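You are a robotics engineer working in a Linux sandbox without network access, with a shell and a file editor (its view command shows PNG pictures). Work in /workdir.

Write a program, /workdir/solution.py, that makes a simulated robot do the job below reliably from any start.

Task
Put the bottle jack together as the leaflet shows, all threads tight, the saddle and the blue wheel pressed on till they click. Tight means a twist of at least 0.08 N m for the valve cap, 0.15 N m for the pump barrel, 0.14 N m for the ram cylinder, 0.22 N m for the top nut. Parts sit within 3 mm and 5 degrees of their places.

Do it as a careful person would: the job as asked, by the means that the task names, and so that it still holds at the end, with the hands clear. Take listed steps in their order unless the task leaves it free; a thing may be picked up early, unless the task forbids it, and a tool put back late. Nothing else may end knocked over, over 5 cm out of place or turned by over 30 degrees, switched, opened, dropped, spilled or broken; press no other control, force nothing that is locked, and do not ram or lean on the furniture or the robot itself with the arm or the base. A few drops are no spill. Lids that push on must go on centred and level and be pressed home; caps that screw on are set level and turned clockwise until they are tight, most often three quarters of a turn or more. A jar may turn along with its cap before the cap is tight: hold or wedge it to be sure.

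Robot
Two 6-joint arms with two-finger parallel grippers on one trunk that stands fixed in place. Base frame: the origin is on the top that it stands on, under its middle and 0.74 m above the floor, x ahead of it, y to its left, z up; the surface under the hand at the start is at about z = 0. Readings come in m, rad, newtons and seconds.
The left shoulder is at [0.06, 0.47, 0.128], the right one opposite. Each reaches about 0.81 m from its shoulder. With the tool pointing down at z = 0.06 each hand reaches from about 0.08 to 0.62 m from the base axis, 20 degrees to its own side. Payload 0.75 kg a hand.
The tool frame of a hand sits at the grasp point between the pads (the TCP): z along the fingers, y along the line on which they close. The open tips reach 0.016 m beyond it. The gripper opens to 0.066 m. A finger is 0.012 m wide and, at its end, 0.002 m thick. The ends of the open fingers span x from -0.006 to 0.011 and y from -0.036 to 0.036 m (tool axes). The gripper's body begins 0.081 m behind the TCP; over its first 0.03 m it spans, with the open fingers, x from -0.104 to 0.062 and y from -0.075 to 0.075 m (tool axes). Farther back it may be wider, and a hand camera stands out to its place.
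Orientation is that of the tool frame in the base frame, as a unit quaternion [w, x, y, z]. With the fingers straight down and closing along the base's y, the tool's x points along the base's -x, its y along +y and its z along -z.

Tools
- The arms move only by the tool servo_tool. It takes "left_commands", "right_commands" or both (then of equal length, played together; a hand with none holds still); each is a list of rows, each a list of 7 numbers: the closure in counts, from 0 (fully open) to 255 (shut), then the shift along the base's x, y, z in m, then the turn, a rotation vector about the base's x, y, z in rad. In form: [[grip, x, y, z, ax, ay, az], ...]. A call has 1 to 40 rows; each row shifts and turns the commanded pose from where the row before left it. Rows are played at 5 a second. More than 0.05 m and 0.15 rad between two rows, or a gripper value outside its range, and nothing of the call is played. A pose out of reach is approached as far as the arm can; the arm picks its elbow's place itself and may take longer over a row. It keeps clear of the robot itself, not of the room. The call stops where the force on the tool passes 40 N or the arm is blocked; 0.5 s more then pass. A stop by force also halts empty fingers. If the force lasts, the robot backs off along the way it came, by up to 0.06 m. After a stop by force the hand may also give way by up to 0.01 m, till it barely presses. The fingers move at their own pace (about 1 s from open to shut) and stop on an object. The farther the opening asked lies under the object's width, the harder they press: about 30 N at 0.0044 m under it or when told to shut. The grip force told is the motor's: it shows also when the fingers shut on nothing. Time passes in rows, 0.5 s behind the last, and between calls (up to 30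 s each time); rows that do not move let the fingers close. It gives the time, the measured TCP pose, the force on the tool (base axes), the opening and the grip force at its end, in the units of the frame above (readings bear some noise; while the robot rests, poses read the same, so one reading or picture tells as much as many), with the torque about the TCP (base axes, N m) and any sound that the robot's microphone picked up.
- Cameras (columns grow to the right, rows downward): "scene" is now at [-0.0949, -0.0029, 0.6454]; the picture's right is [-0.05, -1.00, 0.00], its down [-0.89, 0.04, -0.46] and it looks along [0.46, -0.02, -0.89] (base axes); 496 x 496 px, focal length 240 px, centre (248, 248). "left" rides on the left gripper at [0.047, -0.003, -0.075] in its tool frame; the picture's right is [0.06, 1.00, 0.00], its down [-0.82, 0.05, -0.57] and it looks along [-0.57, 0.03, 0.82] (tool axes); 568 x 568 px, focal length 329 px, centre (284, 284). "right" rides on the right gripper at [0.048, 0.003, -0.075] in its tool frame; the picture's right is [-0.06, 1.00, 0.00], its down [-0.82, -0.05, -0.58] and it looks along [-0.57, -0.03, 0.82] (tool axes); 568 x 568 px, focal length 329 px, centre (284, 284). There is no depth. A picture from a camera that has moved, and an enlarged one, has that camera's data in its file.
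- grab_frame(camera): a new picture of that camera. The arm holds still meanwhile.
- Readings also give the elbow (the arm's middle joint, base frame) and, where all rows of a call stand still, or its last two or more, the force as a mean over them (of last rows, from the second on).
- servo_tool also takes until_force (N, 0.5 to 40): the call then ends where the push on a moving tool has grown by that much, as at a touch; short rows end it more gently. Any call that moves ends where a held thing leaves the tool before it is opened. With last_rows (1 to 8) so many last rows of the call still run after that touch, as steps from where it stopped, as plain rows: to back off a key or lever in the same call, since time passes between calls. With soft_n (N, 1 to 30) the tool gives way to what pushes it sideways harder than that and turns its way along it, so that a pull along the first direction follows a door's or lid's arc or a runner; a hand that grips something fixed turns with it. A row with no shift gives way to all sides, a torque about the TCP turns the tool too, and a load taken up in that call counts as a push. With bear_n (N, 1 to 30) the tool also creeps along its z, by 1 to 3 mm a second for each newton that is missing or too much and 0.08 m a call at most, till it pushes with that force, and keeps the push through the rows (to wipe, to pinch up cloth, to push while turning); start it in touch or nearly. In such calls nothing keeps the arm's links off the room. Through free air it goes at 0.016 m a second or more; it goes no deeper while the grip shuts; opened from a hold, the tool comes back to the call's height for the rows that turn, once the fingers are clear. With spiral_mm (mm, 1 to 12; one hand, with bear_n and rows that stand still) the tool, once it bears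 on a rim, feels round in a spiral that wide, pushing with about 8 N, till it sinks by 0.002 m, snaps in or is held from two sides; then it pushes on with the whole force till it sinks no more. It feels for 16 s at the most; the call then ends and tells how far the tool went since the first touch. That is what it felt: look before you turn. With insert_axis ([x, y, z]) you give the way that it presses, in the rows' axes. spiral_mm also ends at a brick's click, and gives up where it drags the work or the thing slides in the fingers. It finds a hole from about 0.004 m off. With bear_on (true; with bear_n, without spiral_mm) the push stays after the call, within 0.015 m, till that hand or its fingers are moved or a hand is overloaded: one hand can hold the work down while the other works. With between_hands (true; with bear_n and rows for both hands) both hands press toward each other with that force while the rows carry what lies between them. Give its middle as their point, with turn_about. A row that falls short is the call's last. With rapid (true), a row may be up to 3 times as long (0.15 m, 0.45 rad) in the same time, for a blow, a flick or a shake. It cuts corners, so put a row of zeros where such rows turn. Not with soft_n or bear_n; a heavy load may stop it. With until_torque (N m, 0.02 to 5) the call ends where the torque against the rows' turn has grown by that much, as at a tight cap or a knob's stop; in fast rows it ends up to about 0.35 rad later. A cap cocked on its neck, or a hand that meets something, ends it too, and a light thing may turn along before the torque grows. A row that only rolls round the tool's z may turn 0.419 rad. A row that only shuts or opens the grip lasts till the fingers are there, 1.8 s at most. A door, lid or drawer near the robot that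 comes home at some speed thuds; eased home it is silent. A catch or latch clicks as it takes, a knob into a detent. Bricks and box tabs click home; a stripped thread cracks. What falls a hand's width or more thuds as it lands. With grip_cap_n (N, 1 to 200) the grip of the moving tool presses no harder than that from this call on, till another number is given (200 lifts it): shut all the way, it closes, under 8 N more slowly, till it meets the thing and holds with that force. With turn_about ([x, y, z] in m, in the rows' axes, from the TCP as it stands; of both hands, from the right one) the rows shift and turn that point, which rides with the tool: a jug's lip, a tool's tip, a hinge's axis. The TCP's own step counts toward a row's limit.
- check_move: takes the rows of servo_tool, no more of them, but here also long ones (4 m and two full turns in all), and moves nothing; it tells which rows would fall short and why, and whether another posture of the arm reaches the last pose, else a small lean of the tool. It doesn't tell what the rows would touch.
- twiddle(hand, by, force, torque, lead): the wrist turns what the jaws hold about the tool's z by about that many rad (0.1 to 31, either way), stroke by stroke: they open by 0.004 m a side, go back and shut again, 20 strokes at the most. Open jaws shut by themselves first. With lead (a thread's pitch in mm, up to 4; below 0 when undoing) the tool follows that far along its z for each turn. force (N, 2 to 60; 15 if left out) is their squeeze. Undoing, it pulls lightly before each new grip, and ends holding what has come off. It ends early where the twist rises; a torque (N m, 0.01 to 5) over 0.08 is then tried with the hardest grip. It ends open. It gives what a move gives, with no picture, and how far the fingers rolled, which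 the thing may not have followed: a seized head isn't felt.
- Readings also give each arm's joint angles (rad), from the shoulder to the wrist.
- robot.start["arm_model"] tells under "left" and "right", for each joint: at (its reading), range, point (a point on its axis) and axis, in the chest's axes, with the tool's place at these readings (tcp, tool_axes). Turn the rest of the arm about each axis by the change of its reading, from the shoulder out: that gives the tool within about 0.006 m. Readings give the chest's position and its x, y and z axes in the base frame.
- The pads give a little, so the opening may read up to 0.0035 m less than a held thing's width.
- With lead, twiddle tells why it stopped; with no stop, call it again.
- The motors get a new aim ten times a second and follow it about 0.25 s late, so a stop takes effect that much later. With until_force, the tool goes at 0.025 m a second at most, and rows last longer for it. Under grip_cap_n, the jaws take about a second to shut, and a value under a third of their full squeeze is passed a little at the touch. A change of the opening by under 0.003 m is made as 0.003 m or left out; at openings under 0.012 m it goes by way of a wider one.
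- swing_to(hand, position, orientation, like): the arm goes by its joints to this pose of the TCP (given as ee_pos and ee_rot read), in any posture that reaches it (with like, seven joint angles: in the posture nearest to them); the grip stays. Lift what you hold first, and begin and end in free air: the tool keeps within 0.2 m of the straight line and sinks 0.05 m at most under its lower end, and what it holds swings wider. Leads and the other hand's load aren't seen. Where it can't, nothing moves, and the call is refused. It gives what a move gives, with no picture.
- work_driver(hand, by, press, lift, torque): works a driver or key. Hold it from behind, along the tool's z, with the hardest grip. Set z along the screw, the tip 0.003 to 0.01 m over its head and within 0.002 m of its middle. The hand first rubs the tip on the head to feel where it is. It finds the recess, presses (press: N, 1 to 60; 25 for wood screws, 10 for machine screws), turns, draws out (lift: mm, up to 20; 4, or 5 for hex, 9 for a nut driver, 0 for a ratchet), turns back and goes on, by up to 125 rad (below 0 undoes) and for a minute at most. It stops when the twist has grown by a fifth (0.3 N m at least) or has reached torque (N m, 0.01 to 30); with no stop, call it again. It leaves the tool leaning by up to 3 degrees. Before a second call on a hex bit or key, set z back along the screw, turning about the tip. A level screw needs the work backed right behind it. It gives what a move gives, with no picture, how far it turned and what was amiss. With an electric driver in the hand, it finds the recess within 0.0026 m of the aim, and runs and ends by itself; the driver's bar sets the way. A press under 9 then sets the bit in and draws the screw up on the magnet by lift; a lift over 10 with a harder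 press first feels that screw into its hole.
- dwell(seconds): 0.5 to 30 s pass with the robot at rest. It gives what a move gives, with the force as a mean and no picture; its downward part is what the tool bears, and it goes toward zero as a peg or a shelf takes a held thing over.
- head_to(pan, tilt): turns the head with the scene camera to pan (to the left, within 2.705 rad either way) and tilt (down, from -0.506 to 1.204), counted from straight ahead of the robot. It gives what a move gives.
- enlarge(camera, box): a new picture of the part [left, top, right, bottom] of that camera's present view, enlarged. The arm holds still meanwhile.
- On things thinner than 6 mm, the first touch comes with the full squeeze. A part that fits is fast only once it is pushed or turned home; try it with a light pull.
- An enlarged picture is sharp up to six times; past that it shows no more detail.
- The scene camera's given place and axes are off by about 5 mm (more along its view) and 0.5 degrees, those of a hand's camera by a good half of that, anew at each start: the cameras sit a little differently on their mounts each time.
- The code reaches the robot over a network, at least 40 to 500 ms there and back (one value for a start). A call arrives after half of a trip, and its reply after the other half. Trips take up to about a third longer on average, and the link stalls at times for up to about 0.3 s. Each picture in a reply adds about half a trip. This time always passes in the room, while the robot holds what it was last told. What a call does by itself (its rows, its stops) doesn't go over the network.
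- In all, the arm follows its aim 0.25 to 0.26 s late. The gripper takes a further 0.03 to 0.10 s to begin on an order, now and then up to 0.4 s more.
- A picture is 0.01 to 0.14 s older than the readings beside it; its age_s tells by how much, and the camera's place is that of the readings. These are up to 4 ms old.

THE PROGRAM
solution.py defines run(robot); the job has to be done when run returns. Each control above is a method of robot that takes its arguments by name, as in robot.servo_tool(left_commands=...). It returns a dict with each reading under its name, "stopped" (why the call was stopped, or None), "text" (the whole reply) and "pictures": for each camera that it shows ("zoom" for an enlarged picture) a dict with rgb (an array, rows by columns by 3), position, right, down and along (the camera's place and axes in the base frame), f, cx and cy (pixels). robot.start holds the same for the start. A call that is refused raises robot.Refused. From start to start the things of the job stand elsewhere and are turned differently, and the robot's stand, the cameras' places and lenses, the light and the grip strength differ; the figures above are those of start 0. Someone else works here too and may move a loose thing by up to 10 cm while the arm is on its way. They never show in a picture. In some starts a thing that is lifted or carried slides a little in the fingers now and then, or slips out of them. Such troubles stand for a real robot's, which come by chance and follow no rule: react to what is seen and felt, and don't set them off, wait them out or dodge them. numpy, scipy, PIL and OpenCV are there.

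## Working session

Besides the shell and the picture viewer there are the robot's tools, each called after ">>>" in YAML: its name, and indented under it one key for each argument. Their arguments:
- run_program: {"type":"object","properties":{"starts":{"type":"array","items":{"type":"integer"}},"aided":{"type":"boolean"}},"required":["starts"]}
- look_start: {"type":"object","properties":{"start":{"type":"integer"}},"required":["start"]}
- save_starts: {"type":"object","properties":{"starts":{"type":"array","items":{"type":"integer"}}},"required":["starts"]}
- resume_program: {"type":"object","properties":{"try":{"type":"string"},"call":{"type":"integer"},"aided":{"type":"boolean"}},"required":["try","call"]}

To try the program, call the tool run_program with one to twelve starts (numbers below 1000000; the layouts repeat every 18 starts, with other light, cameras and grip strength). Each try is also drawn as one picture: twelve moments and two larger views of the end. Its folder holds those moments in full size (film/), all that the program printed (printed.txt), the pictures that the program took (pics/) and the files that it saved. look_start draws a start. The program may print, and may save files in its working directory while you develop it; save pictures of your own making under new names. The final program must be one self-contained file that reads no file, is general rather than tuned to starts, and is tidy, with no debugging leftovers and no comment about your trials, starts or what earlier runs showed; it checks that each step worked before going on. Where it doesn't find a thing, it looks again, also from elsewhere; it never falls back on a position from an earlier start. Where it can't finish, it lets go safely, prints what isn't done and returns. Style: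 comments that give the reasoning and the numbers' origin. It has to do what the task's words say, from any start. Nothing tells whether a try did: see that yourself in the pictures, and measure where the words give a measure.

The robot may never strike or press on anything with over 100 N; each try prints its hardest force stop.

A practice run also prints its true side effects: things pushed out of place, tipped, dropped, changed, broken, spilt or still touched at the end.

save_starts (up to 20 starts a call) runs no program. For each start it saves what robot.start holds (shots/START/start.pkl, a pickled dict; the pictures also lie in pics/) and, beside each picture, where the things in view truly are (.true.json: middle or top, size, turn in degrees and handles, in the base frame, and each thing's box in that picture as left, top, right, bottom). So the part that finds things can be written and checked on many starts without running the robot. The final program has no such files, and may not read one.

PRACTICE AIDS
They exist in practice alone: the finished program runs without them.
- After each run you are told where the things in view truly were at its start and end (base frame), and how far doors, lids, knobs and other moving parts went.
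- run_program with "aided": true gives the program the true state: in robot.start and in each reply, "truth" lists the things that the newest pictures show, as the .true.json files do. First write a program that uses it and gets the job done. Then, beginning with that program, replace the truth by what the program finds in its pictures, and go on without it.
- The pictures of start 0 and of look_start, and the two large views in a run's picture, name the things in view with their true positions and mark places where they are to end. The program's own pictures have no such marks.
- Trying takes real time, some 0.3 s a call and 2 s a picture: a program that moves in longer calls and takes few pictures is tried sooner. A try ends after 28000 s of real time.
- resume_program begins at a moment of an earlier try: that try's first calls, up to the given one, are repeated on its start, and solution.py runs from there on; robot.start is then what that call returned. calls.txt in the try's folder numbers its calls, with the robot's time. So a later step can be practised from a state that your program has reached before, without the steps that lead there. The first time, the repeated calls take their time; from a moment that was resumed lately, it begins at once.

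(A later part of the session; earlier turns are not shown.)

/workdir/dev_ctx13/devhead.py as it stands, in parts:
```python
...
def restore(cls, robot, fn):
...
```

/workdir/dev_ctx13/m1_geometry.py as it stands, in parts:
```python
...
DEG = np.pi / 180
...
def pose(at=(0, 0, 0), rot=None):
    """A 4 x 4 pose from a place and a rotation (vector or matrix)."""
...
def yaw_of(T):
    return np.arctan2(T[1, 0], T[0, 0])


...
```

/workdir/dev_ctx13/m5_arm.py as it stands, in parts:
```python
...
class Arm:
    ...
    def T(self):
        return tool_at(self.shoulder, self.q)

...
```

```bash
cd /workdir/dev; cat m7*.py
```

```text
# ---------------------------------------------------------------- the bench and what is on it

class Thing:
    def __init__(self, kind, T):
        self.kind, self.T = kind, T
        self.fitted = []   # the solids of the parts that have been put on it
        self.either_way = kind in EITHER_WAY
        self.doubtful = False   # whether it may have fallen, and has not been seen from close up since

    @property
    def solids(self):
        return SHAPE[self.kind] + self.fitted

    @property
    def body(self):
        return self.solids, self.T

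    @property
    def centre(self):
        return carry(self.T, middle(SHAPE[self.kind]))

    def overlaps(self, other):
        points = carry(inv(other.T) @ self.T, np.vstack([skin_of(self.kind), middle(SHAPE[self.kind])]))
        return min(solid.gaps(points).min() for solid in SHAPE[other.kind]) < -1.5 * MM


@functools.lru_cache(None)
def skin_of(kind):
    return np.vstack([solid.skin(8 * MM) for solid in SHAPE[kind]])


def seen_by(pic, bodies):
    return [(solids, inv(pic.T) @ T) for solids, T in bodies]


def heavy(arm):
    return arm.load is not None and arm.load[0].kind in HEAVY


def upright(T):
    """The pose on the table that is nearest to T."""
    return pose([*T[:2, 3], 0], Z * yaw_of(T))


# Where a hand waits: outside the scene camera's view of the table.
PARKED = {side: joints_for(T, pose((0.25, T[1, 3], 0.28), DOWN)) for side, T in SHOULDER.items()}
# How far these are apt to be off, as the task gives it: the six joints, the camera's place and turn,
# and the shoulder's place and tilt.
ARM_DOUBT = np.array([2 * DEG] * 6 + [2.5 * MM] * 3 + [0.35 * DEG] * 3 + [2.5 * MM] * 3 + [0.45 * DEG] * 2)


def with_errors(arm, errors):
    """The joints' offsets, the camera's mount and the shoulder's pose for such a list of errors."""
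    return errors[:6], nudged(arm.told_mount, errors[6:12]), nudged(SHOULDER[arm.side], [*errors[12:], 0])


def camera_at(arm, read, errors):
    offsets, mount, shoulder = with_errors(arm, errors)
    return tool_at(shoulder, read + offsets) @ mount


class Bench:
    """What is known of the table, and the ways to look at it and to move over it."""

    def __init__(self, robot):
        self.robot = robot
        self.arms = {side: Arm(robot, side) for side in SHOULDER}
        self.base = Thing("base", None)
        self.loose = []
        self.fixtures = []
        self.to_fit = list(STEPS)
        self.placed = False              # whether the first of those parts has been left on its seat
        self.scene_error = np.zeros(3)   # by how much the scene camera misplaces things
        self.last_seen = None            # where the part was that went missing last
        self.refuted = []                # the things that were not there when a hand came for them
        self.lifted = set()              # the kinds of the parts that the hands have lifted

    def other(self, arm):
        return next(other for other in self.arms.values() if other is not arm)

    def bodies(self, without=()):
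        return [thing.body for thing in [self.base, *self.loose, *self.fixtures] if thing.T is not None and thing not in without]

    def robot_bodies(self):
        return [(STAND, np.eye(4))] + [body for arm in self.arms.values() for body in arm_bodies(arm)]

    def missing(self):
        """The kinds of the parts that are still to be fitted and are not known to be anywhere."""
        wanted = collections.Counter(seat.kind for seat in self.to_fit[self.placed:])
        wanted.subtract(thing.kind for thing in self.loose + [arm.load[0] for arm in self.arms.values() if arm.load])
        return list(wanted.elements())

    def room(self, arm, without=()):
        bodies = self.bodies(without) + arm_bodies(self.other(arm))
        # The head makes out the ram by its top alone, and can't before the leaflet or the wall.
        if "ram" in self.missing():
            bodies.append(([box(FINGER, -130, 300, -700, 700, 0, 140)], self.fixtures[0].T))
        return Room(arm, bodies)

    def travel(self, arm, q, margin=0.025):
        """Bring an arm through free air to these joint angles; the less room there is, the slower.
        A heavy part would swivel between the fingers if the hand were to tilt on the way."""
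        load = carry(arm.load[1], skin_of(arm.load[0].kind)) if arm.load else None
        room = self.room(arm)
        for steady in (True, False)[not heavy(arm):]:
            for share, speed in ((1, 0.03), (0.5, 0.02), (0.25, 0.012)):
                way = room.way(arm.q, q, arm.width, load, margin * share, steady)
                if way is not None:
                    log("travel", arm.side, steady, share, len(way)) if share < 1 or heavy(arm) else None
                    arm.jolted |= heavy(arm) and not steady
                    return arm.follow(way, speed)
        raise Trouble("there is no free way for the %s arm" % arm.side)

    @staticmethod
    def parked(arm):
        return np.linalg.norm((arm.T - tool_at(arm.shoulder, PARKED[arm.side]))[:3, 3]) < 0.05

    def park(self, *arms):
        for arm in arms:
            if not self.parked(arm):
                place = tool_at(arm.shoulder, PARKED[arm.side])[:3, 3]
                turned = (arm.joints(pose(place, turn(Z * yaw) @ arm.T[:3, :3])) for yaw in np.arange(0, FULL, 0.3))
                self.travel(arm, max(turned, key=leeway) if heavy(arm) else PARKED[arm.side])

    def views_of(self, arm, aim, near, far):
        """Joint angles from which the hand looks down at a point from so far, with the line of sight."""
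        chance = np.random.default_rng(1)
        for _ in range(400):
            rot = turn(np.r_[chance.normal(size=2) * 0.45, 0]) @ turn(Z * chance.uniform(-np.pi, np.pi)) @ DOWN
            # The point is to be a little above the picture's middle, where the fingers don't hide it.
            point = carry(arm.mount, unit([0, -0.3, 1]) * chance.uniform(near, far))
            q, sight = arm.joints(pose(aim - rot @ point, rot)), rot @ unit(point - arm.mount[:3, 3])
            if leeway(q) > 0 and sight[2] < -0.6:
                yield q, sight

    def go_and_look(self, arm, aim, far, along=-Z):
        """A picture of a point by that hand, taken as nearly along a direction as can be, or None."""
        self.park(self.other(arm))
        room = self.room(arm)
        for q, _ in sorted(self.views_of(arm, aim, far, far + 0.04),
                           key=lambda view: np.linalg.norm(view[1] - along) + 0.08 * np.abs(view[0] - arm.q).sum()):
            if room.clearance(q, OPEN) > 0.025:
                self.travel(arm, q)
                return arm.look()
        return None

    def nearer_arm(self, point):
        return self.arms["left" if point[1] > 0 else "right"]

    # ------------------------------------------------------------ finding things

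    def overview(self):
        """The table as the scene camera sees it: as a whole, and put together from enlarged parts."""
        shot = self.robot.grab_frame(camera="scene")["pictures"]["scene"]
        side, size = int(0.5 * shot["f"]), shot["rgb"].shape[1]
        tiles = []
        for row, columns in enumerate(([-1.5, -0.5, 0.5], [-2, -1, 0, 1])):
            top = int(shot["cy"] - 0.46 * shot["f"]) + row * side
            for column in columns:
                left = int(np.clip(shot["cx"] + column * side, 0, size - side))
                tiles.append(self.robot.enlarge(camera="scene", box=[left, top, left + side, top + side])["pictures"]["zoom"])
        pics = Picture(shot), mosaic(tiles)
        for pic in pics:
            pic.T = shifted(pic.T, -self.scene_error)
        return pics

    def hidden(self, pic, thing):
        """The share of a thing that lies behind others, or outside the picture."""
        points = carry(inv(pic.T) @ thing.T, skin_of(thing.kind))
        far = cast(seen_by(pic, self.robot_bodies() + self.bodies(without=[thing])), unit(points))[0]
        pixels = pic.pixels(points)
        return np.mean((far < np.linalg.norm(points, axis=1)) | ~pic.inside(pixels) | ~pic.colours(pixels[None])[0].any(axis=1))

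    def take_stock(self, pic, any_rest):
        """Add to the loose things those of the missing ones that the picture shows."""
        known = self.bodies() + self.robot_bodies()
        free = open_table(pic, self.bodies(without=self.fixtures[1:]) + self.robot_bodies())   # rings lie on the rack
        found = [(score, Thing(kind, T)) for kind in sorted(set(self.missing()))
                 for score, T in sightings(pic, SHAPE[kind], MAIN_HUE.get(kind, GREY), RESTS[kind][:None if any_rest else 1],
                                           free, seen_by(pic, known))]

        def merit(sighting):
            """A part that has never been lifted will hardly rest otherwise than it was laid out."""
            score, thing = sighting
            as_laid = np.allclose(thing.T[2], RESTS[thing.kind][0][0][2], atol=0.005)
            return score + as_laid * (0.02 if thing.kind in self.lifted else 0.08)

        def enough(thing):
            """The score that a sighting needs. The ram shows so little colour that much passes for it."""
            return 0.66 + 0.1 * (thing.kind == "ram") + 0.08 * sum(
                other.kind == thing.kind and np.linalg.norm(other.centre - thing.centre) < 0.04 for other in self.refuted)

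        for score, thing in sorted(found, key=merit, reverse=True):
            if (score > enough(thing) and thing.kind in self.missing() and self.hidden(pic, thing) < 0.6
                    and not any(thing.overlaps(t) or t.overlaps(thing) for t in self.loose)):
                self.loose.append(thing)
                thing.doubtful = any_rest
                thing.score = score  # DEV
        log("stock", self.missing(), pic=pic, things=[(t.kind, t.T, getattr(t, "score", 0)) for t in self.loose], base=self.base.T)

    def inspect(self, thing):
        """Tell from close up, and a little from the side, how a thing rests. What was seen before holds if that fails."""
        arm = self.nearer_arm(thing.centre)
        pic = self.go_and_look(arm, thing.centre, 0.17, unit(unit(thing.centre - arm.shoulder[:3, 3]) - 2 * Z))
        self.loose.remove(thing)
        if pic is not None:
            self.take_stock(pic, any_rest=True)
        if thing.kind in self.missing():
            self.loose.append(thing)
        for other in self.loose:
            other.doubtful &= np.linalg.norm(other.centre - thing.centre) > 0.05

    def find_base(self, pic):
        free = open_table(pic, self.robot_bodies() + [self.fixtures[0].body])
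        found = sightings(pic, self.base.solids, RED, RESTS["base"], free)
        log("base found", [round(score, 2) for score, _ in found[:3]])
        if not found or found[0][0] < 0.55:
            raise Trouble("the base is not to be seen")
        self.base.T = found[0][1]

    def survey(self):
        """Clear the view, find the leaflet, the base and the parts, and learn the arms' errors."""
        # The hands start over everything, and the straight way to the side leads up and off the leaflet.
        for arm in self.arms.values():
            arm.line_to(tool_at(arm.shoulder, PARKED[arm.side]), speed=0.03)
        for pan, tilt in ((0, 1.05), (0.15, 1.0), (-0.15, 1.1)):
            self.robot.head_to(pan=pan, tilt=tilt)
            whole, close = self.overview()
            self.fixtures = [Thing("leaflet", find_leaflet(whole))]
            with contextlib.suppress(Trouble):
                self.find_base(close)
                break
        else:
            raise Trouble("the base is not to be seen")
        self.take_stock(close, any_rest=False)
        self.place_rack()
        seen = self.base.T
        self.calibrate()
        # The hands now know the base's place better than the head's camera does. More than
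        # that camera can be off by means that the base has been moved meanwhile.
        if np.linalg.norm((seen - self.base.T)[:3, 3]) < 0.02:
            self.scene_error = (seen - self.base.T)[:3, 3]
        for thing in self.loose + self.fixtures:
            thing.T = shifted(thing.T, -self.scene_error)
        self.search(any_rest=False)

    def still_there(self, pic, thing):
        """Whether the picture shows a thing at its place, give or take the camera's error, or can't tell."""
        others = seen_by(pic, self.robot_bodies() + self.bodies(without=[thing]))
        reach = 0.015 * pic.f / np.linalg.norm(thing.centre - pic.T[:3, 3])
        return self.hidden(pic, thing) > 0.4 or settle(pic, thing.solids, thing.T, reach, others)[0] > 0.6

    def refresh(self):
        """Look the table over again with the head, for whatever has been moved or has fallen."""
        self.park(*self.arms.values())
        pic = self.overview()[1]
        base_stays = self.still_there(pic, self.base)
        gone = [thing for thing in self.loose if not self.still_there(pic, thing)]
        log("refresh", base_stays, [thing.kind for thing in gone])
        self.loose = [thing for thing in self.loose if thing not in gone]
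        if not base_stays:
            self.find_base(pic)
        self.take_stock(pic, any_rest=True)

    def search(self, any_rest):
        """Look over the table with the hands for what is missing, nearest to where it was last."""
        spots = [np.array([x, y, 0]) for y in (0.37, 0.13, -0.13, -0.37) for x in (0.48, 0.3, 0.12)]
        if self.last_seen is not None:
            spots.sort(key=lambda spot: np.linalg.norm(spot - self.last_seen))
        for spot in spots:
            pic = self.go_and_look(self.nearer_arm(spot), spot, 0.3) if self.missing() else None
            if pic is not None:
                self.take_stock(pic, any_rest)
        self.place_rack()

    def place_rack(self):
        """The rack has the table's colour, so its pose is taken from the three rings on it."""
        rings = [thing for thing in self.loose if thing.kind in ("seal", "washer") and thing.T[2, 3] > 0.01]
        for count in (3, 2) if len(self.fixtures) == 1 else ():
            trials = []
            for spots, some in itertools.product(itertools.permutations(RACK, count), itertools.combinations(rings, count)):
                if all(ring.kind == kind for ring, (kind, _) in zip(some, spots)):
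                    model, seen = np.array([at for _, at in spots]) * MM, np.array([ring.centre for ring in some])
                    (x, y, _), (u, v, _) = (model - model.mean(axis=0)).T, (seen - seen.mean(axis=0)).T
                    T = pose(seen.mean(axis=0) * [1, 1, 0], Z * np.arctan2(x @ v - y @ u, x @ u + y @ v)) @ pose(-model.mean(axis=0))
                    trials.append((np.abs(carry(T, model) - seen)[:, :2].max(), T))
            miss, T = min(trials, key=lambda trial: trial[0], default=(np.inf, None))
            if miss < 0.01:
                return self.fixtures.append(Thing("rack", T))

    # ------------------------------------------------------------ the base, and the arms' errors

    def base_in(self, pic, arm):
        """The base's pose in the camera's axes and how sure that is, when it may be centimetres
        and several degrees from where it is thought to be."""
        solids, best = self.base.solids, (0, None, None)
        others = seen_by(pic, self.bodies(without=[self.base])) + arm.in_view()
        for roll in (0, -5 * DEG, 5 * DEG):
            T = inv(pic.T) @ self.base.T
            sight = unit(carry(T, middle(solids)))
            T = pose(rot=sight * roll) @ T
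            T = pose(rot=swing(sight, pic.rays(best_shift(pic, solids, T, 0.25 * pic.f, others)[1]))) @ T
            for reach in (20, 10, 5):
                T, share, info = fit(pic, solids, T, [0.015] * 3 + [0.1] * 3, others, reach)
            if share > best[0]:
                best = share, T, info
            if share > 0.6:
                break
        return best

    def measure_base(self):
        """Take the base's place anew from a look by the nearer hand."""
        arm = self.nearer_arm(self.base.centre)
        pic = self.go_and_look(arm, self.base.centre, 0.25)
        share, seen, _ = self.base_in(pic, arm) if pic else (0, None, None)
        log("measure base", share, share and step_between(self.base.T, pic.T @ seen) * ([1e3] * 3 + [1 / DEG] * 3))
        if share > 0.4:
            self.base.T = upright(pic.T @ seen)

    def telling_views(self, arm, count):
        """Joint angles from which the base is seen so as to tell the most about the arm's errors."""
        room, offers = self.room(arm), []
        for far in (0.27, 0.34):
            for q, _ in self.views_of(arm, carry(self.base.T, [0, 0, 0.03]), far - 0.08, far) if len(offers) < 2 * count else ():
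                if room.clearance(q, OPEN, enough=0.05) > 0.045:
                    camera = camera_at(arm, q, 0 * ARM_DOUBT)
                    J = np.array([step_between(camera, camera_at(arm, q, 1e-4 * e)) / 1e-4 for e in np.eye(len(ARM_DOUBT))])
                    J = np.c_[J.T, step_map(inv(self.base.T) @ camera)[:, [0, 1, 5]]]
                    offers.append((q, J.T @ np.diag(1 / np.square([0.5 * MM] * 3 + [0.003] * 3)) @ J))
        known, chosen = np.diag(1 / np.r_[ARM_DOUBT, [0.02] * 3] ** 2), []
        for _ in range(min(count, len(offers))):
            q, info = offers.pop(int(np.argmax([np.linalg.slogdet(known + info)[1] for _, info in offers])))
            known, chosen = known + info, chosen + [q]
        return sorted(chosen, key=lambda q: q[5])

    def solve_arms(self, views):
        """The arms' errors and the base's poses that explain the views, and what is left unexplained. A view
        is (arm, angles as read, the base in the camera's axes, weights, number of the base's place)."""
        guess, size = self.base.T, 2 * len(ARM_DOUBT)
        doubt = np.r_[ARM_DOUBT, ARM_DOUBT, [0.1, 0.1, 1] * (views[-1][4] + 1)]

        def unpack(x):
            x = x * doubt
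            return (dict(zip(self.arms.values(), x[:size].reshape(2, -1))),
                    [nudged(guess, [dx, dy, 0, 0, 0, yaw]) for dx, dy, yaw in x[size:].reshape(-1, 3)])

        def misses(x):
            errors, bases = unpack(x)
            return np.concatenate([weights @ step_between(seen, inv(camera_at(arm, read, errors[arm])) @ bases[place])
                                   for arm, read, seen, weights, place in views] + [x])

        result = least_squares(misses, np.zeros(len(doubt)), method="lm", ftol=1e-4)
        return *unpack(result.x), 2 * result.cost

    def calibrate(self):
        """Look at the base from several sides with each hand, and work out the arms' errors from that."""
        views, cost, place = [], 0, 0
        for arm in self.arms.values():
            for q in self.telling_views(arm, 7):
                self.travel(arm, q, margin=0.045)
                pic = arm.look()
                share, seen, info = self.base_in(pic, arm)
                log("view", arm.side, share, q, pic=pic, seen=seen)
                if share < 0.5:
                    self.park(arm)
                    self.find_base(self.overview()[1])
                    continue
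                # The joints' readings have steps of 1.5 mrad, which bounds what a view can tell.
                floor = step_map(inv(seen)) @ np.diag([0.3 * MM] * 3 + [0.0012] * 3)
                weights = np.linalg.cholesky(np.linalg.inv(np.linalg.inv(info) + floor @ floor.T)).T
                result = self.solve_arms(views + [(arm, arm.read, seen, weights, place)])
                if result[2] > cost + 80:   # far more than the six numbers of a view may add: the base was moved
                    place += 1
                    result = self.solve_arms(views + [(arm, arm.read, seen, weights, place)])
                views.append((arm, arm.read, seen, weights, place))
                errors, bases, cost = result
                self.base.T = bases[-1]
                for each in self.arms.values():
                    each.offsets, each.mount, each.shoulder = with_errors(each, errors[each])
                log("  cost", cost, place, arm.offsets / DEG, errors[arm][6:] * 1e3, self.base.T[:2, 3] * 1e3, yaw_of(self.base.T) / DEG)
            self.park(arm)
            if sum(view[0] is arm for view in views) < 4:
                raise Trouble("the %s hand does not see the base well" % arm.side)
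```

```bash
cd /workdir/dev; grep -n "def skin" -A14 m1*.py; cat devhead.py | head -80; cat ed.py; cat t_guard.py | head -60; cat t_pin.py
```

```text
171:    def skin(self, spacing):
172-        """Points all over that cylinder's wall."""
173-        (_, low), (radius, high) = self.outline.min(axis=0), self.outline.max(axis=0)
174-        angles = np.linspace(0, 2 * np.pi, max(8, int(2 * np.pi * radius / spacing)), endpoint=False)
175-        return carry(self.T, [(radius * np.cos(a), radius * np.sin(a), z) for a in angles
176-                              for z in np.linspace(low, high, int((high - low) / spacing) + 2)])
177-
178-
179-class Block:
180-    """A convex solid between two polygons with as many corners each (mm)."""
181-
182-    def __init__(self, stuff, lower, upper):
183-        self.stuff = stuff
184-        lower, upper = np.array(lower, float) * MM, np.array(upper, float) * MM
185-        self.corners = np.vstack([lower, upper])
--
218:    def skin(self, spacing):
219-        """Points all over its walls."""
220-        lower, upper = np.split(self.corners, 2)
221-        points = []
222-        for share in np.linspace(0, 1, int(np.linalg.norm(upper - lower, axis=1).max() / spacing) + 2):
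223-            ring = lower + share * (upper - lower)
224-            points += [np.linspace(a, b, int(np.linalg.norm(b - a) / spacing) + 1, endpoint=False)
225-                       for a, b in zip(ring, np.roll(ring, -1, axis=0))]
226-        return np.vstack(points)
227-
228-
229-def prism(stuff, polygon, z0, z1):
230-    return Block(stuff, [(x, y, z0) for x, y in polygon], [(x, y, z1) for x, y in polygon])
231-
232-

# ---- dev only
import pickle, time, copy
LOG = []
np.set_printoptions(precision=2, suppress=True, linewidth=200)
def log(*a, **k):
    s = ' '.join(('%.3f' % x) if isinstance(x, (float, np.floating)) else str(x) for x in a)
    with open('log.txt', 'a') as f:
        f.write('[%d] ' % Spy.calls + s + '\n')
    if k:
        k = {n: (packed(v) if isinstance(v, Picture) else v) for n, v in k.items()}
        with open('log.pkl', 'ab') as f:
            pickle.dump(dict(text=s, call=Spy.calls, **{'truth': Spy.truth, **k}), f)
def packed(p):
    return dict(rgb=p.raw, f=p.f, centre=p.centre, T=p.T, read=getattr(p, 'read', None))
class Spy:
    calls = 0
    t0 = time.time()
    truth = []
    def __init__(self, robot):
        self._r = robot; self.start = robot.start; self.Refused = robot.Refused
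    def __getattr__(self, name):
        f = getattr(self._r, name)
        def g(**k):
            Spy.calls += 1
            if Spy.calls > 3600 or time.time() - Spy.t0 > 10000: raise SystemExit('dev guard')
            r = f(**k)
            if r.get('truth'): Spy.truth = r['truth']
            with open('calls.pkl', 'ab') as o: pickle.dump((Spy.calls, name, k, {n: v for n, v in r.items() if n not in ('pictures', 'truth', 'text')}), o)
            with open('replies.txt', 'a') as o:
                o.write('[%d] %s %s\n' % (Spy.calls, name, {n: (len(v) if 'commands' in n else v) for n, v in k.items()}))
                if name not in ('grab_frame', 'enlarge'):
                    side = k.get('hand') or ('left' if 'left_commands' in k else 'right')
                    o.write('    ' + ' | '.join(l for l in r['text'].split('\n') if not l.startswith(('chest', 'head', 'left_' if side == 'right' else 'right_', side + '_j', side + '_el', side + '_ee_rot', side + ' joints'))) + '\n')
            return r
        return g
def save(job, name):
    st = dict(calls=Spy.calls, bench={k: v for k, v in job.__dict__.items() if k not in ('robot', 'arms')},
              arms={s: {k: v for k, v in a.__dict__.items() if k != 'robot'} for s, a in job.arms.items()})
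    class P(pickle.Pickler):
        def persistent_id(self, o):
            if isinstance(o, type) and o.__name__ in ('Thing', 'Lathe', 'Block', 'Seat', 'Hold'): return ('cls', o.__name__)
            if isinstance(o, Arm): return ('arm', o.side)
    with open('state_%s.pkl' % name, 'wb') as f: P(f).dump(st)
    log('saved', name, 'wall %.0f cpu %.0f clock %.0f' % (time.time() - Spy.t0, time.process_time(), max(a.clock for a in job.arms.values())))
def restore(cls, robot, fn):
    job = cls.__new__(cls); job.robot = robot
    job.arms = {s: Arm.__new__(Arm) for s in SHOULDER}
    class U(pickle.Unpickler):
        def persistent_load(self, p): return globals()[p[1]] if p[0] == 'cls' else job.arms[p[1]]
    st = U(open(fn, 'rb')).load()
    job.__dict__.update(st['bench']); Spy.calls = st['calls']
    job.to_fit = list(STEPS[len(STEPS) - len(job.to_fit):])
    job.__dict__.setdefault('lifted', set()); job.__dict__.setdefault('refuted', [])
    for t in job.loose: t.__dict__.setdefault('doubtful', False)
    for s, a in job.arms.items(): a.jolted = False; a.mishaps = []; a.__dict__.update(st['arms'][s]); a.robot = robot; a.hold = a.hold and Hold(*a.hold)
    return job

def truth_of(job, name):
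    t = job.robot.grab_frame(camera='scene').get('truth', [])
    B = [x for x in t if x['name'] == 'jack base']
    if not B: return None
    B = pose([*B[0]['centre'][:2], 0], Z * B[0]['yaw'] * DEG)
    return [((carry(inv(B), x['centre']) * 1e3).round().tolist(), x['tilt'], x['yaw']) for x in t if name in x['name']]
def state(arm, tool, out, r=None):
    tip = arm.load[1][:3, 3]; d = carry(arm.T, tip) - carry(tool, tip)
    return 'left %.1f side %s tilt %s F %s w %.1f %s' % (d @ out * 1e3, (d - out * (d @ out)) * 1e3, turn_of(inv(tool) @ arm.T) / DEG, arm.force, arm.width * 1e3,
        '' if r is None else ' | '.join(l for l in r['text'].split('\n') if not l.startswith(('chest', 'head', 'left', 'right', 'clock'))))
def state2(arm, tool, out, r):
    d = arm.T[:3, 3] - tool[:3, 3]
    return 'left %.1f side %s rot %.0f F %s w %.1f %s' % (d @ out * 1e3, (d - out * (d @ out))[:2] * 1e3, turn_of(inv(tool) @ arm.T)[2] / DEG, arm.force, arm.width * 1e3,
        ' | '.join(l for l in r['text'].split('\n') if not l.startswith(('chest', 'head', 'left', 'right', 'clock'))))
def sub(fn,a,b,count=1):
    s=open(fn).read(); assert a in s,(fn,a); open(fn,'w').write(s.replace(a,b) if count==0 else s.replace(a,b,count))
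def cut(fn,a,b,new):
    """replace from the start of a up to the start of b"""
    s=open(fn).read(); i=s.index(a); j=len(s) if b is None else s.index(b,i+1); open(fn,'w').write(s[:i]+new+s[j:])
from lib import *
import re
D=pickle.load(open('../runs/051_start0/guard.pkl','rb')); P=[]
cnt=collections.Counter()
for mast,A,B,t in D:
    m=re.search(r"row (\d+) \(row \d+: ([^;]*); short by (\S+) m and (\S+) rad",t)
    cnt[(mast,m and m[1],m and m[2])]+=1
    if m and m[1]=='6' and "body" in m[2]: P.append((mast,between(B,A,float(m[3])/0.2)))
if __name__=='__main__':
    print(cnt)
    class A: shoulder=SHOULDER['right']
    room=Room(A,[])
    for mast in (False,True):
        c=np.array([room.gap(carry(T,hand_skin(30)[0]),hand_skin(30)[1],table=False,enough=0.1) for m,T in P if m==mast])*1e3
        print(mast,len(c),np.percentile(c,[0,5,25,50,75,95,100]))
        cen=np.zeros(2) if mast else np.array([0.06,-0.47])
        # distance from the axis of points on the tool's axis
        for z in (0.01,0,-0.02,-0.04,-0.06,-0.08,-0.1,-0.13,-0.16,-0.2):
            d=np.array([np.linalg.norm(carry(T,[0,0,z])[:2]-cen) for m,T in P if m==mast])*1e3
            print('  ',z,np.percentile(d,[0,5,25,50,75,95,100]).round())
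from lib import *
def load(fn): return restore(Job,None,'/workdir/runs/'+fn)
def explain(site,arm,hold):
    out=collections.Counter()
    for r in rolls(site.kind,site.seat):
        tool=site.T@hold_on(hold,r)
        tilt=np.arccos(np.clip(-tool[2,2],-1,1))
        if abs(tool[2,1])>0.1 and site.kind!='seal' or tilt>70*DEG: continue
        c,w=site.strain(arm,tool)
        if c==np.inf:
            way=np.array([arm.joints(T) for T in site.stations(tool)])
            lo=(way-LOWEST).min(0); hi=(HIGHEST-way).min(0)
            out['j '+','.join(['%dlo%.2f'%(k,v) for k,v in enumerate(lo) if v<0]+['%dhi%.2f'%(k,v) for k,v in enumerate(hi) if v<0])]+=1
        else:
            q=site.squeeze(arm,w)
            room=site.rooms[arm]
            out['c%.1f b%.1f q%.1f %s'%(c,site.blindness(arm,tool),q,[round(room.clearance(x,opening(site.width),tips=False)*1e3) for x in w])]+=1
    return list(out)
if __name__=='__main__':
  for fn in sys.argv[1:]:
    job=load(fn); seat=job.to_fit[0]; thing=[t for t in job.loose if t.kind==seat.kind][0]
    print('==',fn,seat.kind,thing.centre,yaw_of(job.base.T)/DEG,job.base.T[:2,3])
    rooms=rooms_of(job,job.bodies(without=[thing]))
    for name,site in (('start',sites_of(rooms,thing)[0]),('seat',seat_site(rooms,seat,job.base))):
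        for arm in job.arms.values():
            for h,x in ways_to_hold(seat.kind,site.T):
                e=explain(site,arm,h)
                if e and x==0 and not(name=='start' and arm.side=='left'): print(name,arm.side,round(h.lean/DEG),e[:3])
```

```bash
cd /workdir/dev; cat lib.py; cat show.sh; cat t_plan.py | head -60; cat t_rests.py | head -60; ls /workdir/runs | tail -20
```

```text
import glob,os,pickle,sys,time
from PIL import Image, ImageDraw
_d=os.path.dirname(os.path.abspath(__file__))
def source(): return ''.join(open(f).read() for f in sorted(glob.glob(_d+'/m[0-9]*.py')))
for _f in sorted(glob.glob(_d+'/m[0-9]*.py')): exec(compile(open(_f).read(),_f,'exec'))
np.set_printoptions(precision=2,suppress=True,linewidth=170)
def overlay(pic,bodies,scale=1,cols=((0,255,0),(0,255,255),(255,0,255),(255,255,0)),gain=1.4,others=()):
    im=np.clip(pic.rgb*gain,0,255).astype(np.uint8)
    im=cv2.resize(im,None,fx=scale,fy=scale,interpolation=cv2.INTER_CUBIC)
    for i,(s,T) in enumerate(bodies):
        o=Outline(pic,s,T,[b for j,b in enumerate(bodies) if j!=i]+list(others))
        for p in pic.pixels(carry(T,o.points)):
            q=np.rint((p+.5)*scale-.5).astype(int); im[max(q[1],0):q[1]+1+(scale>=2),max(q[0],0):q[0]+1+(scale>=2)]=cols[i%len(cols)]
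    return im
def sheet(ims,n,fn='/tmp/a.png',labels=None):
    h=max(i.shape[0] for i in ims); w=max(i.shape[1] for i in ims)
    W=Image.new('RGB',(w*n,h*((len(ims)+n-1)//n)))
    for k,i in enumerate(ims):
        im=Image.fromarray(np.ascontiguousarray(i))
        if labels: ImageDraw.Draw(im).text((3,3),str(labels[k]),fill=(255,255,255))
        W.paste(im,(w*(k%n),h*(k//n)))
    W.save(fn)
exec(open(_d+'/devhead.py').read())
def log(*a,**k):
    if os.environ.get("V"): print(*a)
def unpack(d):
    T=d['T']; p=Picture(dict(rgb=d['rgb'],f=d['f'],cx=d['centre'][0]+.5,cy=d['centre'][1]+.5,right=T[:3,0],down=T[:3,1],along=T[:3,2],position=T[:3,3])); p.read=d['read']; return p
def entries(run):
    f=open(glob.glob(f'{_d}/../runs/{run}*/log.pkl')[0],'rb'); out=[]
    while True:
        try: e=pickle.load(f)
        except EOFError: return out
        out.append({k:(unpack(v) if isinstance(v,dict) and 'rgb' in v else v) for k,v in e.items()})
def calls(run,a=0,b=10**9):
    f=open(glob.glob(f'{_d}/../runs/{run}*/calls.pkl')[0],'rb'); out=[]
    while True:
        try: c=pickle.load(f)
        except EOFError: return out
        if c[0]>b: return out
        if c[0]>=a: out.append(c)
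def rot_of(r,side):
    w,*x=r[side+'_ee_rot']; return Rotation.from_quat([*x,w]).as_matrix()
#!/bin/bash
# usage: show.sh run [grep -v pattern]
sed -e 's/np.float64//g; s/array//g; s/  */ /g; s/\[ /[/g; s/ \]/]/g; s/fingers rolled/rolled/' /workdir/runs/$1*/log.txt | cut -c1-${W:-200} | grep -v -E "${2:-base 0|at hold|before|let go}"
from lib import *
class R: start=pickle.load(open(f'../shots/3/start.pkl','rb'))
b=restore(Bench,R,'../runs/014_start3/state_1.pkl')
for t in b.loose+b.fixtures+[b.base]: t.fitted=[]
for seat in STEPS[2:]:
    t=[t for t in b.loose if t.kind==seat.kind][0]
    while True:
        t0=time.time(); m=first_move(b,t,seat)
        print(seat.kind,round(m.cost,2),m.arm.side,'tilts',[round(np.arccos(-T[2,2]-1e-9*np.sign(-T[2,2]))/DEG) for T in (m.take,m.leave)],'to',m.goal.T[:3,3],m.goal.T[2,2].round(1),round(time.time()-t0,1))
        if m.goal.seat: break
        t.T=m.goal.T
    b.loose.remove(t); b.base.fitted+=[s.placed(seat.T) for s in t.solids]
from lib import *
run=sys.argv[1]; kinds=sys.argv[2].split(',')
rng=np.random.default_rng(3)
for kind in kinds:
    n=[i for i,s in enumerate(STEPS) if s.kind==kind][-1]
    job=restore(Job,None,'/workdir/runs/%s/state_%d.pkl'%(run,n-1))
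    for a in job.arms.values(): a.read=PARKED[a.side]-a.offsets; a.load=None
    seat=job.to_fit[0]; thing=[t for t in job.loose if t.kind==kind][0]
    for k,(rest,_) in enumerate(RESTS[kind]):
        if k==0 and kind not in('valve',): continue
        out=[];t0=time.time()
        for trial in range(int(sys.argv[3])):
            while True:
                thing.T=pose([rng.uniform(.15,.5),rng.uniform(-.35,.35),0],Z*rng.uniform(0,FULL))@rest
                if Room(job.arms['left'],job.bodies(without=[thing])).gap(carry(thing.T,skin_of(kind)),table=False)>0.02: break
            route=''
            for _ in range(5):
                m=first_move(job,thing,seat)
                if m is None: route+='X'; break
                route+='%s%d/%d '%(m.arm.side[0],*[round(np.arccos(np.clip(-T[2,2],-1,1))/DEG) for T in (m.take,m.leave)])
                if m.goal.seat: break
                thing.T=m.goal.T
            out.append(route)
        print(kind,k,out,'%.0fs'%(time.time()-t0),flush=True)
049_start106
049_start91
049_start93
049_start94
049_start95
049_start97
049_start98
050_start108
050_start110
050_start111
050_start112
050_start113
050_start116
050_start117
050_start120
050_start121
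050_start122
050_start123
050_start124
051_start0
```

```bash
cd /workdir/dev; cat t_slide.py; echo ----; cat t_site.py; echo ----; cat build.sh; cat t_fake.py; ls /workdir/runs/*/state_0.pkl /workdir/runs/*/state_placed.pkl | tr '\n' ' ' | sed 's#/workdir/runs/##g'
```

```text
from t_site import *
import lib
U=[]
def lg(*a,**k): U.append(a[1][:3])
lib.log=lg
for d in sorted(glob.glob('../runs/040_*'))[int(sys.argv[1])::2]:
    b=bench_of(d); t0=time.time(); U.clear()
    ok=suits(b,b.base.T,1.7); t1=time.time(); s=None if ok else best_slide(b)
    print(int(d[-2:])%18,ok,round(t1-t0),round(time.time()-t1),dict(collections.Counter(U)),end=' ')
    if s: print('by',(s.goal-b.base.T)[:2,3],round(wrap(yaw_of(s.goal)-yaw_of(b.base.T))/DEG),s.arm.side,'cost %.2f'%s.cost,'tilt',round(np.arccos(np.clip(-s.hold[2,2],-1,1))/DEG),[t.kind for t in s.in_the_way(b)],end='')
    print(flush=True)
----
from lib import *
NAMES={'jack base':'base','check valve':'valve','valve cap':'cap','copper washer':'washer','pump barrel':'barrel','tank seal':'seal','ram cylinder':'cylinder','jack ram':'ram','oil tank':'tank','top nut':'nut','jack saddle':'saddle','return spring':'spring','pump plunger':'plunger','pump lever':'lever','pivot pin':'pin','jack handle':'handle'}
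class R: start=pickle.load(open(f'../shots/3/start.pkl','rb'))
def bench_of(d):
    fn='/tmp/bench_%s.pkl'%d[-2:]
    b=Bench(R)
    for a in b.arms.values(): a.read=PARKED[a.side]
    if not os.path.exists(fn):
        E=entries(os.path.basename(d)); e=E[0]
        b.fixtures=[Thing('leaflet',find_leaflet(e['whole']))]; b.find_base(e['close']); b.take_stock(e['close'],False); b.place_rack()
        for k in b.missing():
            for t in E[-1]['truth']:
                if NAMES.get(t['name'])==k: b.loose.append(Thing(k,pose([*t['centre'][:2],0])))
        pickle.dump((b.base.T,[(t.kind,t.T) for t in b.loose],[(t.kind,t.T) for t in b.fixtures]),open(fn,'wb'))
    B,L,F=pickle.load(open(fn,'rb')); b.base.T=B; b.loose=[Thing(*x) for x in L]; b.fixtures=[Thing(*x) for x in F]
    return b
def step_costs(b,B):
    base=Thing('base',B); out=[]
    for n,seat in enumerate(b.to_fit):
        base.fitted=[s for e in b.to_fit[:n] for s in e.solids]
        rooms=rooms_of(b,[t.body for t in [base,*b.fixtures]]); site=seat_site(rooms,seat,base)
        if seat.kind in RINGS: c=max(Move(Site(rooms,r.kind,r.T),site).cost for r in b.loose if r.kind==seat.kind)
        else: c=min(site.best(a,h)[0]+x for h,x in ways_to_hold(seat.kind,site.T) for a in rooms)
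        out.append('%s %.1f'%(seat.kind[:3],c))
    return ' '.join(out)
if __name__=='__main__':
  for d in sorted(glob.glob('../runs/040_*'))[int(sys.argv[1])::2]:
    b=bench_of(d); t0=time.time()
    print(int(d[-2:])%18,'handle %.3f'%handle_room(b,b.base.T),step_costs(b,b.base.T),round(time.time()-t0),flush=True)
----
#!/bin/bash
# usage: build.sh exp.py  -> dev solution with logging
cd /workdir/dev; cat m[0-9]*.py devhead.py x_common.py $1 > ../solution.py; python3 -m py_compile ../solution.py && rm -rf ../__pycache__ && echo built
"""Control-flow smoke test with a kinematic stand-in robot; vision is skipped."""
from lib import *
import traceback
class Fake:
    class Refused(Exception): pass
    def __init__(self,job):
        self.job=job; self.n=0; self.rows=0
        self.T={s:tool_at(SHOULDER[s],a.read) for s,a in job.arms.items()}; self.w={s:a.width for s,a in job.arms.items()}
        self.floor=0; self.turn=0
    def servo_tool(self,**k):
        self.n+=1; stopped=None
        for s in self.T:
            rows=k.get(s+'_commands',[])
            assert len(rows)<=40
            for r in rows:
                m=3 if k.get('rapid') else 1
                assert np.linalg.norm(r[1:4])<=0.05*m and np.linalg.norm(r[4:])<=0.15*m,r
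                assert 0<=r[0]<=255
                self.T[s]=pose(self.T[s][:3,3]+r[1:4],turn(r[4:])@self.T[s][:3,:3]); self.rows+=1
                self.w[s]=0.066*(1-r[0]/255) if r[0]<255 else HOLDS[self.kind()][0]*MM
            if rows and 'bear_n' in k and self.job.to_fit and self.job.arms[s].load:
                a=self.job.arms[s]; seat=self.job.to_fit[0]; out=self.job.base.T[:3,:3]@seat.way
                off=(a.T@a.load[1]-self.job.base.T@seat.entry)[:3,3]
                if np.linalg.norm(np.cross(off,out))<0.005: self.T[s]=shifted(self.T[s],-out*max(0,off@out-seat.short))
            if rows and 'until_torque' in k:
                self.turn+=1
                if self.turn>3:
                    stopped='stopped by torque'
                    for r in rows[::-1]: self.T[s]=pose(self.T[s][:3,3]-r[1:4],turn(r[4:]).T@self.T[s][:3,:3])
            elif 'bear_n' in k: self.turn=0
        out=dict(clock=self.rows*0.2+self.n*0.7,stopped=stopped,text='heard: snap' if k.get('bear_n',0)>15 else '')
        for s,T in self.T.items():
            x,y,z,w=Rotation.from_matrix(T[:3,:3]).as_quat()
            out.update({s+'_ee_pos':T[:3,3],s+'_ee_rot':[w,x,y,z],s+'_width':self.w[s],s+'_force':[0,0,0],s+'_moment':np.zeros(3)})
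        return out
    def kind(self): return self.cur
def setup(state):
    job=restore(Job,None,'/workdir/runs/'+state)
    for a in job.arms.values(): a.read=PARKED[a.side]-a.offsets; a.aim_afresh(); a.load=None
    r=Fake(job); job.robot=r
    for a in job.arms.values(): a.robot=r
    return job,r
Arm.look=lambda self:None
Hands.check_load=lambda self,arm,pic:False
Hands.check_seal=lambda self,arm,pic:bool(TW and TW.pop())
TW=[0,1,0,1]
CL=[0.3,0.8,0.8]
Hands.seal_in_hand=staticmethod(lambda arm,pic,held,tw,sl:(CL.pop() if CL else 0.3,held))
Hands.check_base=lambda self,arm,pic,earlier=None:self.base.T
def refind(self,arm,thing,tool):
    self.robot.cur=thing.kind; self.travel(arm,self.lookout(arm,thing,tool))
Hands.refind=refind
LIES=[]
Job.look_at=lambda self,seat,arm:(LIES.pop(0) if LIES and seat.kind=='seal' else np.eye(4))
H=[]
_p=Hands.press
def press(self,arm,tool,force,done=lambda:False):
    arm.step_to(shifted(tool,Z*0.004)); return H.pop(0) if H else 0.004
Hands.press=press
import lib
lib.save=lambda *a:None
STICTION[:]=0
if __name__=='__main__':
    job,r=setup(sys.argv[1])
    while job.to_fit:
        seat=job.to_fit[0]; t=time.time(); n=r.n
        if seat.kind=='seal': LIES[:]=[pose((0.004,0.002,0)),pose((0,0,0.003))]; H[:]=[0.009]
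        job.fit_part(seat); print(seat.kind,r.n-n,round(time.time()-t,1),flush=True)
    job.leave()
    job,r=setup(sys.argv[1])
    for kind in ('washer','seal','ram'):
        seat=next(s for s in STEPS if s.kind==kind)
        arm,tool=job.fetch(seat); job.set_down(arm); print('set down',kind,job.loose[-1].T[:3,3])
    arm,tool=job.fetch(STEPS[4]); job.set_down=lambda arm:(_ for _ in ()).throw(Trouble('x')); job.leave(); print('left',arm.load)
014_start3/state_0.pkl 041_start38/state_0.pkl 041_start38/state_placed.pkl 041_start46/state_0.pkl 041_start46/state_placed.pkl 041_start49/state_placed.pkl 041_start53/state_0.pkl 041_start53/state_placed.pkl 042_start38/state_0.pkl 042_start38/state_placed.pkl 042_start46/state_0.pkl 042_start46/state_placed.pkl 042_start49/state_0.pkl 042_start49/state_placed.pkl 042_start53/state_0.pkl 042_start53/state_placed.pkl 043_start54/state_0.pkl 043_start54/state_placed.pkl 043_start55/state_0.pkl 043_start55/state_placed.pkl 043_start58/state_0.pkl 043_start58/state_placed.pkl 043_start60/state_0.pkl 043_start60/state_placed.pkl 043_start62/state_0.pkl 043_start62/state_placed.pkl 043_start63/state_0.pkl 043_start63/state_placed.pkl 043_start67/state_0.pkl 043_start67/state_placed.pkl 043_start70/state_0.pkl 043_start70/state_placed.pkl 044_start73/state_0.pkl 044_start73/state_placed.pkl 044_start75/state_0.pkl 044_start75/state_placed.pkl 044_start76/state_0.pkl 044_start76/state_placed.pkl 044_start77/state_placed.pkl 044_start79/state_0.pkl 044_start79/state_placed.pkl 044_start80/state_0.pkl 044_start80/state_placed.pkl 044_start83/state_0.pkl 044_start83/state_placed.pkl 044_start84/state_0.pkl 044_start84/state_placed.pkl 044_start85/state_0.pkl 044_start85/state_placed.pkl 044_start86/state_0.pkl 044_start86/state_placed.pkl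 044_start87/state_0.pkl 044_start87/state_placed.pkl 044_start88/state_0.pkl 044_start88/state_placed.pkl 045_start100/state_placed.pkl 045_start101/state_placed.pkl 045_start102/state_placed.pkl 045_start103/state_placed.pkl 045_start104/state_placed.pkl 045_start106/state_placed.pkl 045_start91/state_placed.pkl 045_start93/state_placed.pkl 045_start94/state_placed.pkl 045_start95/state_placed.pkl 045_start97/state_placed.pkl 045_start98/state_placed.pkl 048_start100/state_placed.pkl 048_start101/state_placed.pkl 048_start103/state_placed.pkl 048_start106/state_placed.pkl 048_start91/state_placed.pkl 048_start95/state_placed.pkl 048_start97/state_placed.pkl 048_start98/state_placed.pkl 050_start108/state_0.pkl 050_start108/state_placed.pkl 050_start110/state_0.pkl 050_start110/state_placed.pkl 050_start111/state_0.pkl 050_start111/state_placed.pkl 050_start112/state_0.pkl 050_start112/state_placed.pkl 050_start113/state_0.pkl 050_start113/state_placed.pkl 050_start116/state_0.pkl 050_start116/state_placed.pkl 050_start117/state_0.pkl 050_start117/state_placed.pkl 050_start120/state_0.pkl 050_start120/state_placed.pkl 050_start121/state_0.pkl 050_start121/state_placed.pkl 050_start122/state_0.pkl 050_start122/state_placed.pkl 050_start123/state_0.pkl 050_start123/state_placed.pkl 050_start124/state_0.pkl 050_start124/state_placed.pkl 
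```

```bash
cd /workdir/dev; export OMP_NUM_THREADS=1; cat > /tmp/t.py <<'E'
from lib import *
for fn in ['043_start70/state_0.pkl','044_start88/state_0.pkl','050_start124/state_0.pkl','050_start124/state_placed.pkl','050_start124/state_15.pkl','050_start124/state_16.pkl']:
    j=restore(Job,None,'/workdir/runs/'+fn)
    print(fn,[(t.centre*1e3,yaw_of(t.T@pose(rot=-Y*np.pi/2))/DEG) for t in j.loose if t.kind=='pin'],j.arms['right'].offsets/DEG)
E
python3 - < /tmp/t.py; grep -n "GUARDS\|class A" *.py | head; W=170 ./show.sh 050_start124 "base 0|at hold|before|let go|advance|stroke|bear|trim" | awk -F'[][]' '$2>=1780' | head -40
```

```text
043_start70/state_0.pkl [(array([  98.42, -358.82,    9.79]), np.float64(-2.3424288212013726))] [-0.53 -0.03  0.56  2.27  0.06 -1.21]
044_start88/state_0.pkl [(array([ 100.31, -353.83,    9.79]), np.float64(1.1304930022377468))] [-0.7  -0.16  0.5   2.33  0.09 -1.23]
050_start124/state_0.pkl [(array([  96.08, -358.62,    9.79]), np.float64(-3.4465955494675704))] [-0.59 -0.14  0.57  2.22  0.09 -1.  ]
050_start124/state_placed.pkl [(array([  97.48, -357.77,    9.79]), np.float64(-4.329345561780295))] [-0.59 -0.14  0.57  2.22  0.09 -1.  ]
050_start124/state_15.pkl [(array([  96.08, -358.62,    9.79]), np.float64(-3.4465955494675704))] [-0.59 -0.14  0.57  2.22  0.09 -1.  ]
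050_start124/state_16.pkl [(array([  96.08, -358.62,    9.79]), np.float64(-3.4465955494675704))] [-0.59 -0.14  0.57  2.22  0.09 -1.  ]
m5_arm.py:64:class Arm:
m6_room.py:22:GUARDS = [rod(FINGER, 88, 40, 190, at=(60, y, 0)) for y in (470, -470)]
m6_room.py:38:        self.solids = [(solid, inv(T)) for solids, T in [(STAND + GUARDS, np.eye(4)), *bodies] for solid in solids]
t_guard.py:11:    class A: shoulder=SHOULDER['right']
[1780] seated lever 0.836 0.836 [0.11 -0.07 0.36] 1.071
[1780] saved 16 wall 3566 cpu 213 clock 2359
[1780] rake pin right [0.71 0.71 0.] 0.750 25 -30 0 -11.665
[1791] TROUBLE the pin had to be pushed out of its corner
[1791] saved trouble1791 wall 3590 cpu 218 clock 2383
[1803] refresh True []
[1803] stock []
[1806] saved placed wall 3607 cpu 221 clock 2396
[1810] stock []
[1810] rake pin right [0. 1. 0.] 0.550 25 30 0 -13.354
[1828] TROUBLE the pin had to be pushed out of its corner
[1828] saved trouble1828 wall 3639 cpu 226 clock 2432
[1840] refresh True []
[1840] stock []
[1843] saved placed wall 3656 cpu 229 clock 2444
[1847] stock []
[1847] rake pin right [0. 1. 0.] 0.550 25 30 0 -13.621
[1865] TROUBLE the pin had to be pushed out of its corner
[1865] saved trouble1865 wall 3689 cpu 235 clock 2480
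[1877] refresh True []
[1877] stock []
[1880] saved placed wall 3706 cpu 237 clock 2493
[1884] stock []
[1884] rake pin right [0. 1. 0.] 0.550 25 30 0 -13.333
[1902] TROUBLE the pin had to be pushed out of its corner
[1902] saved trouble1902 wall 3738 cpu 243 clock 2529
[1914] refresh True []
[1914] stock []
[1917] saved placed wall 3754 cpu 246 clock 2542
[1921] stock []
[1921] rake pin right [0. 1. 0.] 0.550 25 30 0 -13.404
[1939] TROUBLE the pin had to be pushed out of its corner
[1939] saved trouble1939 wall 3785 cpu 251 clock 2577
[1951] refresh True []
[1951] stock []
[1954] saved placed wall 3802 cpu 254 clock 2590
[1958] stock []
[1958] rake pin right [0. 1. 0.] 0.550 25 30 0 -13.609
[1976] TROUBLE the pin had to be pushed out of its corner
[1976] saved trouble1976 wall 3836 cpu 260 clock 2625
```

```bash
cd /workdir/dev; cat x_guard.py; grep -n -i "own body\|short" /workdir/runs/050_start124/replies.txt | head -8 | cut -c1-400
```

```text
def run(robot):
    arm = Arm(robot, 'right'); T0 = arm.T; rng = np.random.default_rng(0); out = []
    n = 0
    while len(out) < 420 and n < 20000:
        n += 1
        mast = len(out) % 3 == 2
        c = np.zeros(3) if mast else np.array([0.06, -0.47, 0])
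        th = rng.uniform(-100, 20) * DEG if mast else rng.uniform(0, 130) * DEG
        u = np.array([np.cos(th), np.sin(th), 0]); z = rng.uniform(0.02, 0.12 if mast else 0.05)
        tilt = turn(unit(np.r_[rng.normal(size=2), 0]) * rng.uniform(0, 50) * DEG)
        R = tilt @ turn(Z * rng.uniform(-np.pi, np.pi)) @ DOWN
        A, B = pose(c + u * 0.24 + Z * z, R), pose(c + u * 0.04 + Z * z, R)
        qs = [arm.joints(between(A, B, s)) for s in np.linspace(0, 0.65, 6)]
        if min(map(leeway, qs)) < 0 or Room(arm, []).clearance(qs[0], 0.03) < 0.004: continue
        mid = shifted(A, Z * 0.12)
        way = [T0] + [tool_at(arm.shoulder, q) for q in np.linspace(arm.q, arm.joints(mid), 5)[1:]] + [A, B]
        rows = [[140, *map(float, row_between(a, b))] for a, b in zip(way, way[1:])]
        try: r = robot.check_move(right_commands=rows)
        except robot.Refused as e:
            print('refused', e); continue
        out.append((mast, A, B, r['text']))
        if len(out) < 5: print(r['text'])
    pickle.dump(out, open('guard.pkl', 'wb'))
3468:    clock: 2415.4 | right_ee_pos: [0.1188, -0.3629, 0.077] | right_force: [0.1, 0.4, 2.4] | right_moment: [-0.15, 0.08, 0.05] | right_width: 0.0027 | right_grasp_force: 0.0 | right hand out of reach, approached as far as the arm can: row 1 (row 1: the arm would meet the robot's body; short by 0.012 m and 0.017 rad)
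3470:    clock: 2416.2 | right_ee_pos: [0.1187, -0.363, 0.0769] | right_force: [-0.3, 1.1, 2.9] | right_moment: [-0.11, 0.08, 0.0] | right_width: 0.0027 | right_grasp_force: 0.0 | right hand out of reach, approached as far as the arm can: row 1 (row 1: the arm would meet the robot's body; short by 0.011 m and 0.017 rad)
3472:    clock: 2417.0 | right_ee_pos: [0.1186, -0.3631, 0.0769] | right_force: [0.1, 1.2, 2.6] | right_moment: [-0.12, 0.11, 0.05] | right_width: 0.0027 | right_grasp_force: 0.0 | right hand out of reach, approached as far as the arm can: row 1 (row 1: the arm would meet the robot's body; short by 0.011 m and 0.017 rad)
3474:    clock: 2417.7 | right_ee_pos: [0.1186, -0.3632, 0.0768] | right_force: [-0.3, 0.0, 1.7] | right_moment: [-0.13, 0.1, 0.07] | right_width: 0.0027 | right_grasp_force: 0.1 | right hand out of reach, approached as far as the arm can: row 1 (row 1: the arm would meet the robot's body; short by 0.011 m and 0.017 rad)
3476:    clock: 2418.5 | right_ee_pos: [0.1185, -0.3633, 0.0768] | right_force: [0.8, 0.8, 2.6] | right_moment: [-0.09, 0.08, 0.04] | right_width: 0.0027 | right_grasp_force: 0.0 | right hand out of reach, approached as far as the arm can: row 1 (row 1: the arm would meet the robot's body; short by 0.011 m and 0.017 rad)
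3478:    clock: 2419.2 | right_ee_pos: [0.1185, -0.363, 0.0761] | right_force: [0.0, 1.0, 3.0] | right_moment: [-0.15, 0.09, 0.03] | right_width: 0.0027 | right_grasp_force: 0.0 | right hand out of reach, approached as far as the arm can: row 1 (row 1: the arm would meet the robot's body; short by 0.009 m and 0.017 rad)
3480:    clock: 2420.0 | right_ee_pos: [0.1184, -0.3631, 0.076] | right_force: [0.0, 0.9, 2.3] | right_moment: [-0.14, 0.1, 0.04] | right_width: 0.0027 | right_grasp_force: 0.0 | right hand out of reach, approached as far as the arm can: row 1 (row 1: the arm would meet the robot's body; short by 0.013 m and 0.017 rad)
3482:    clock: 2420.8 | right_ee_pos: [0.1183, -0.3632, 0.0759] | right_force: [0.2, 0.4, 2.3] | right_moment: [-0.1, 0.1, 0.02] | right_width: 0.0027 | right_grasp_force: 0.0 | right hand out of reach, approached as far as the arm can: row 1 (row 1: the arm would meet the robot's body; short by 0.013 m and 0.017 rad)
```

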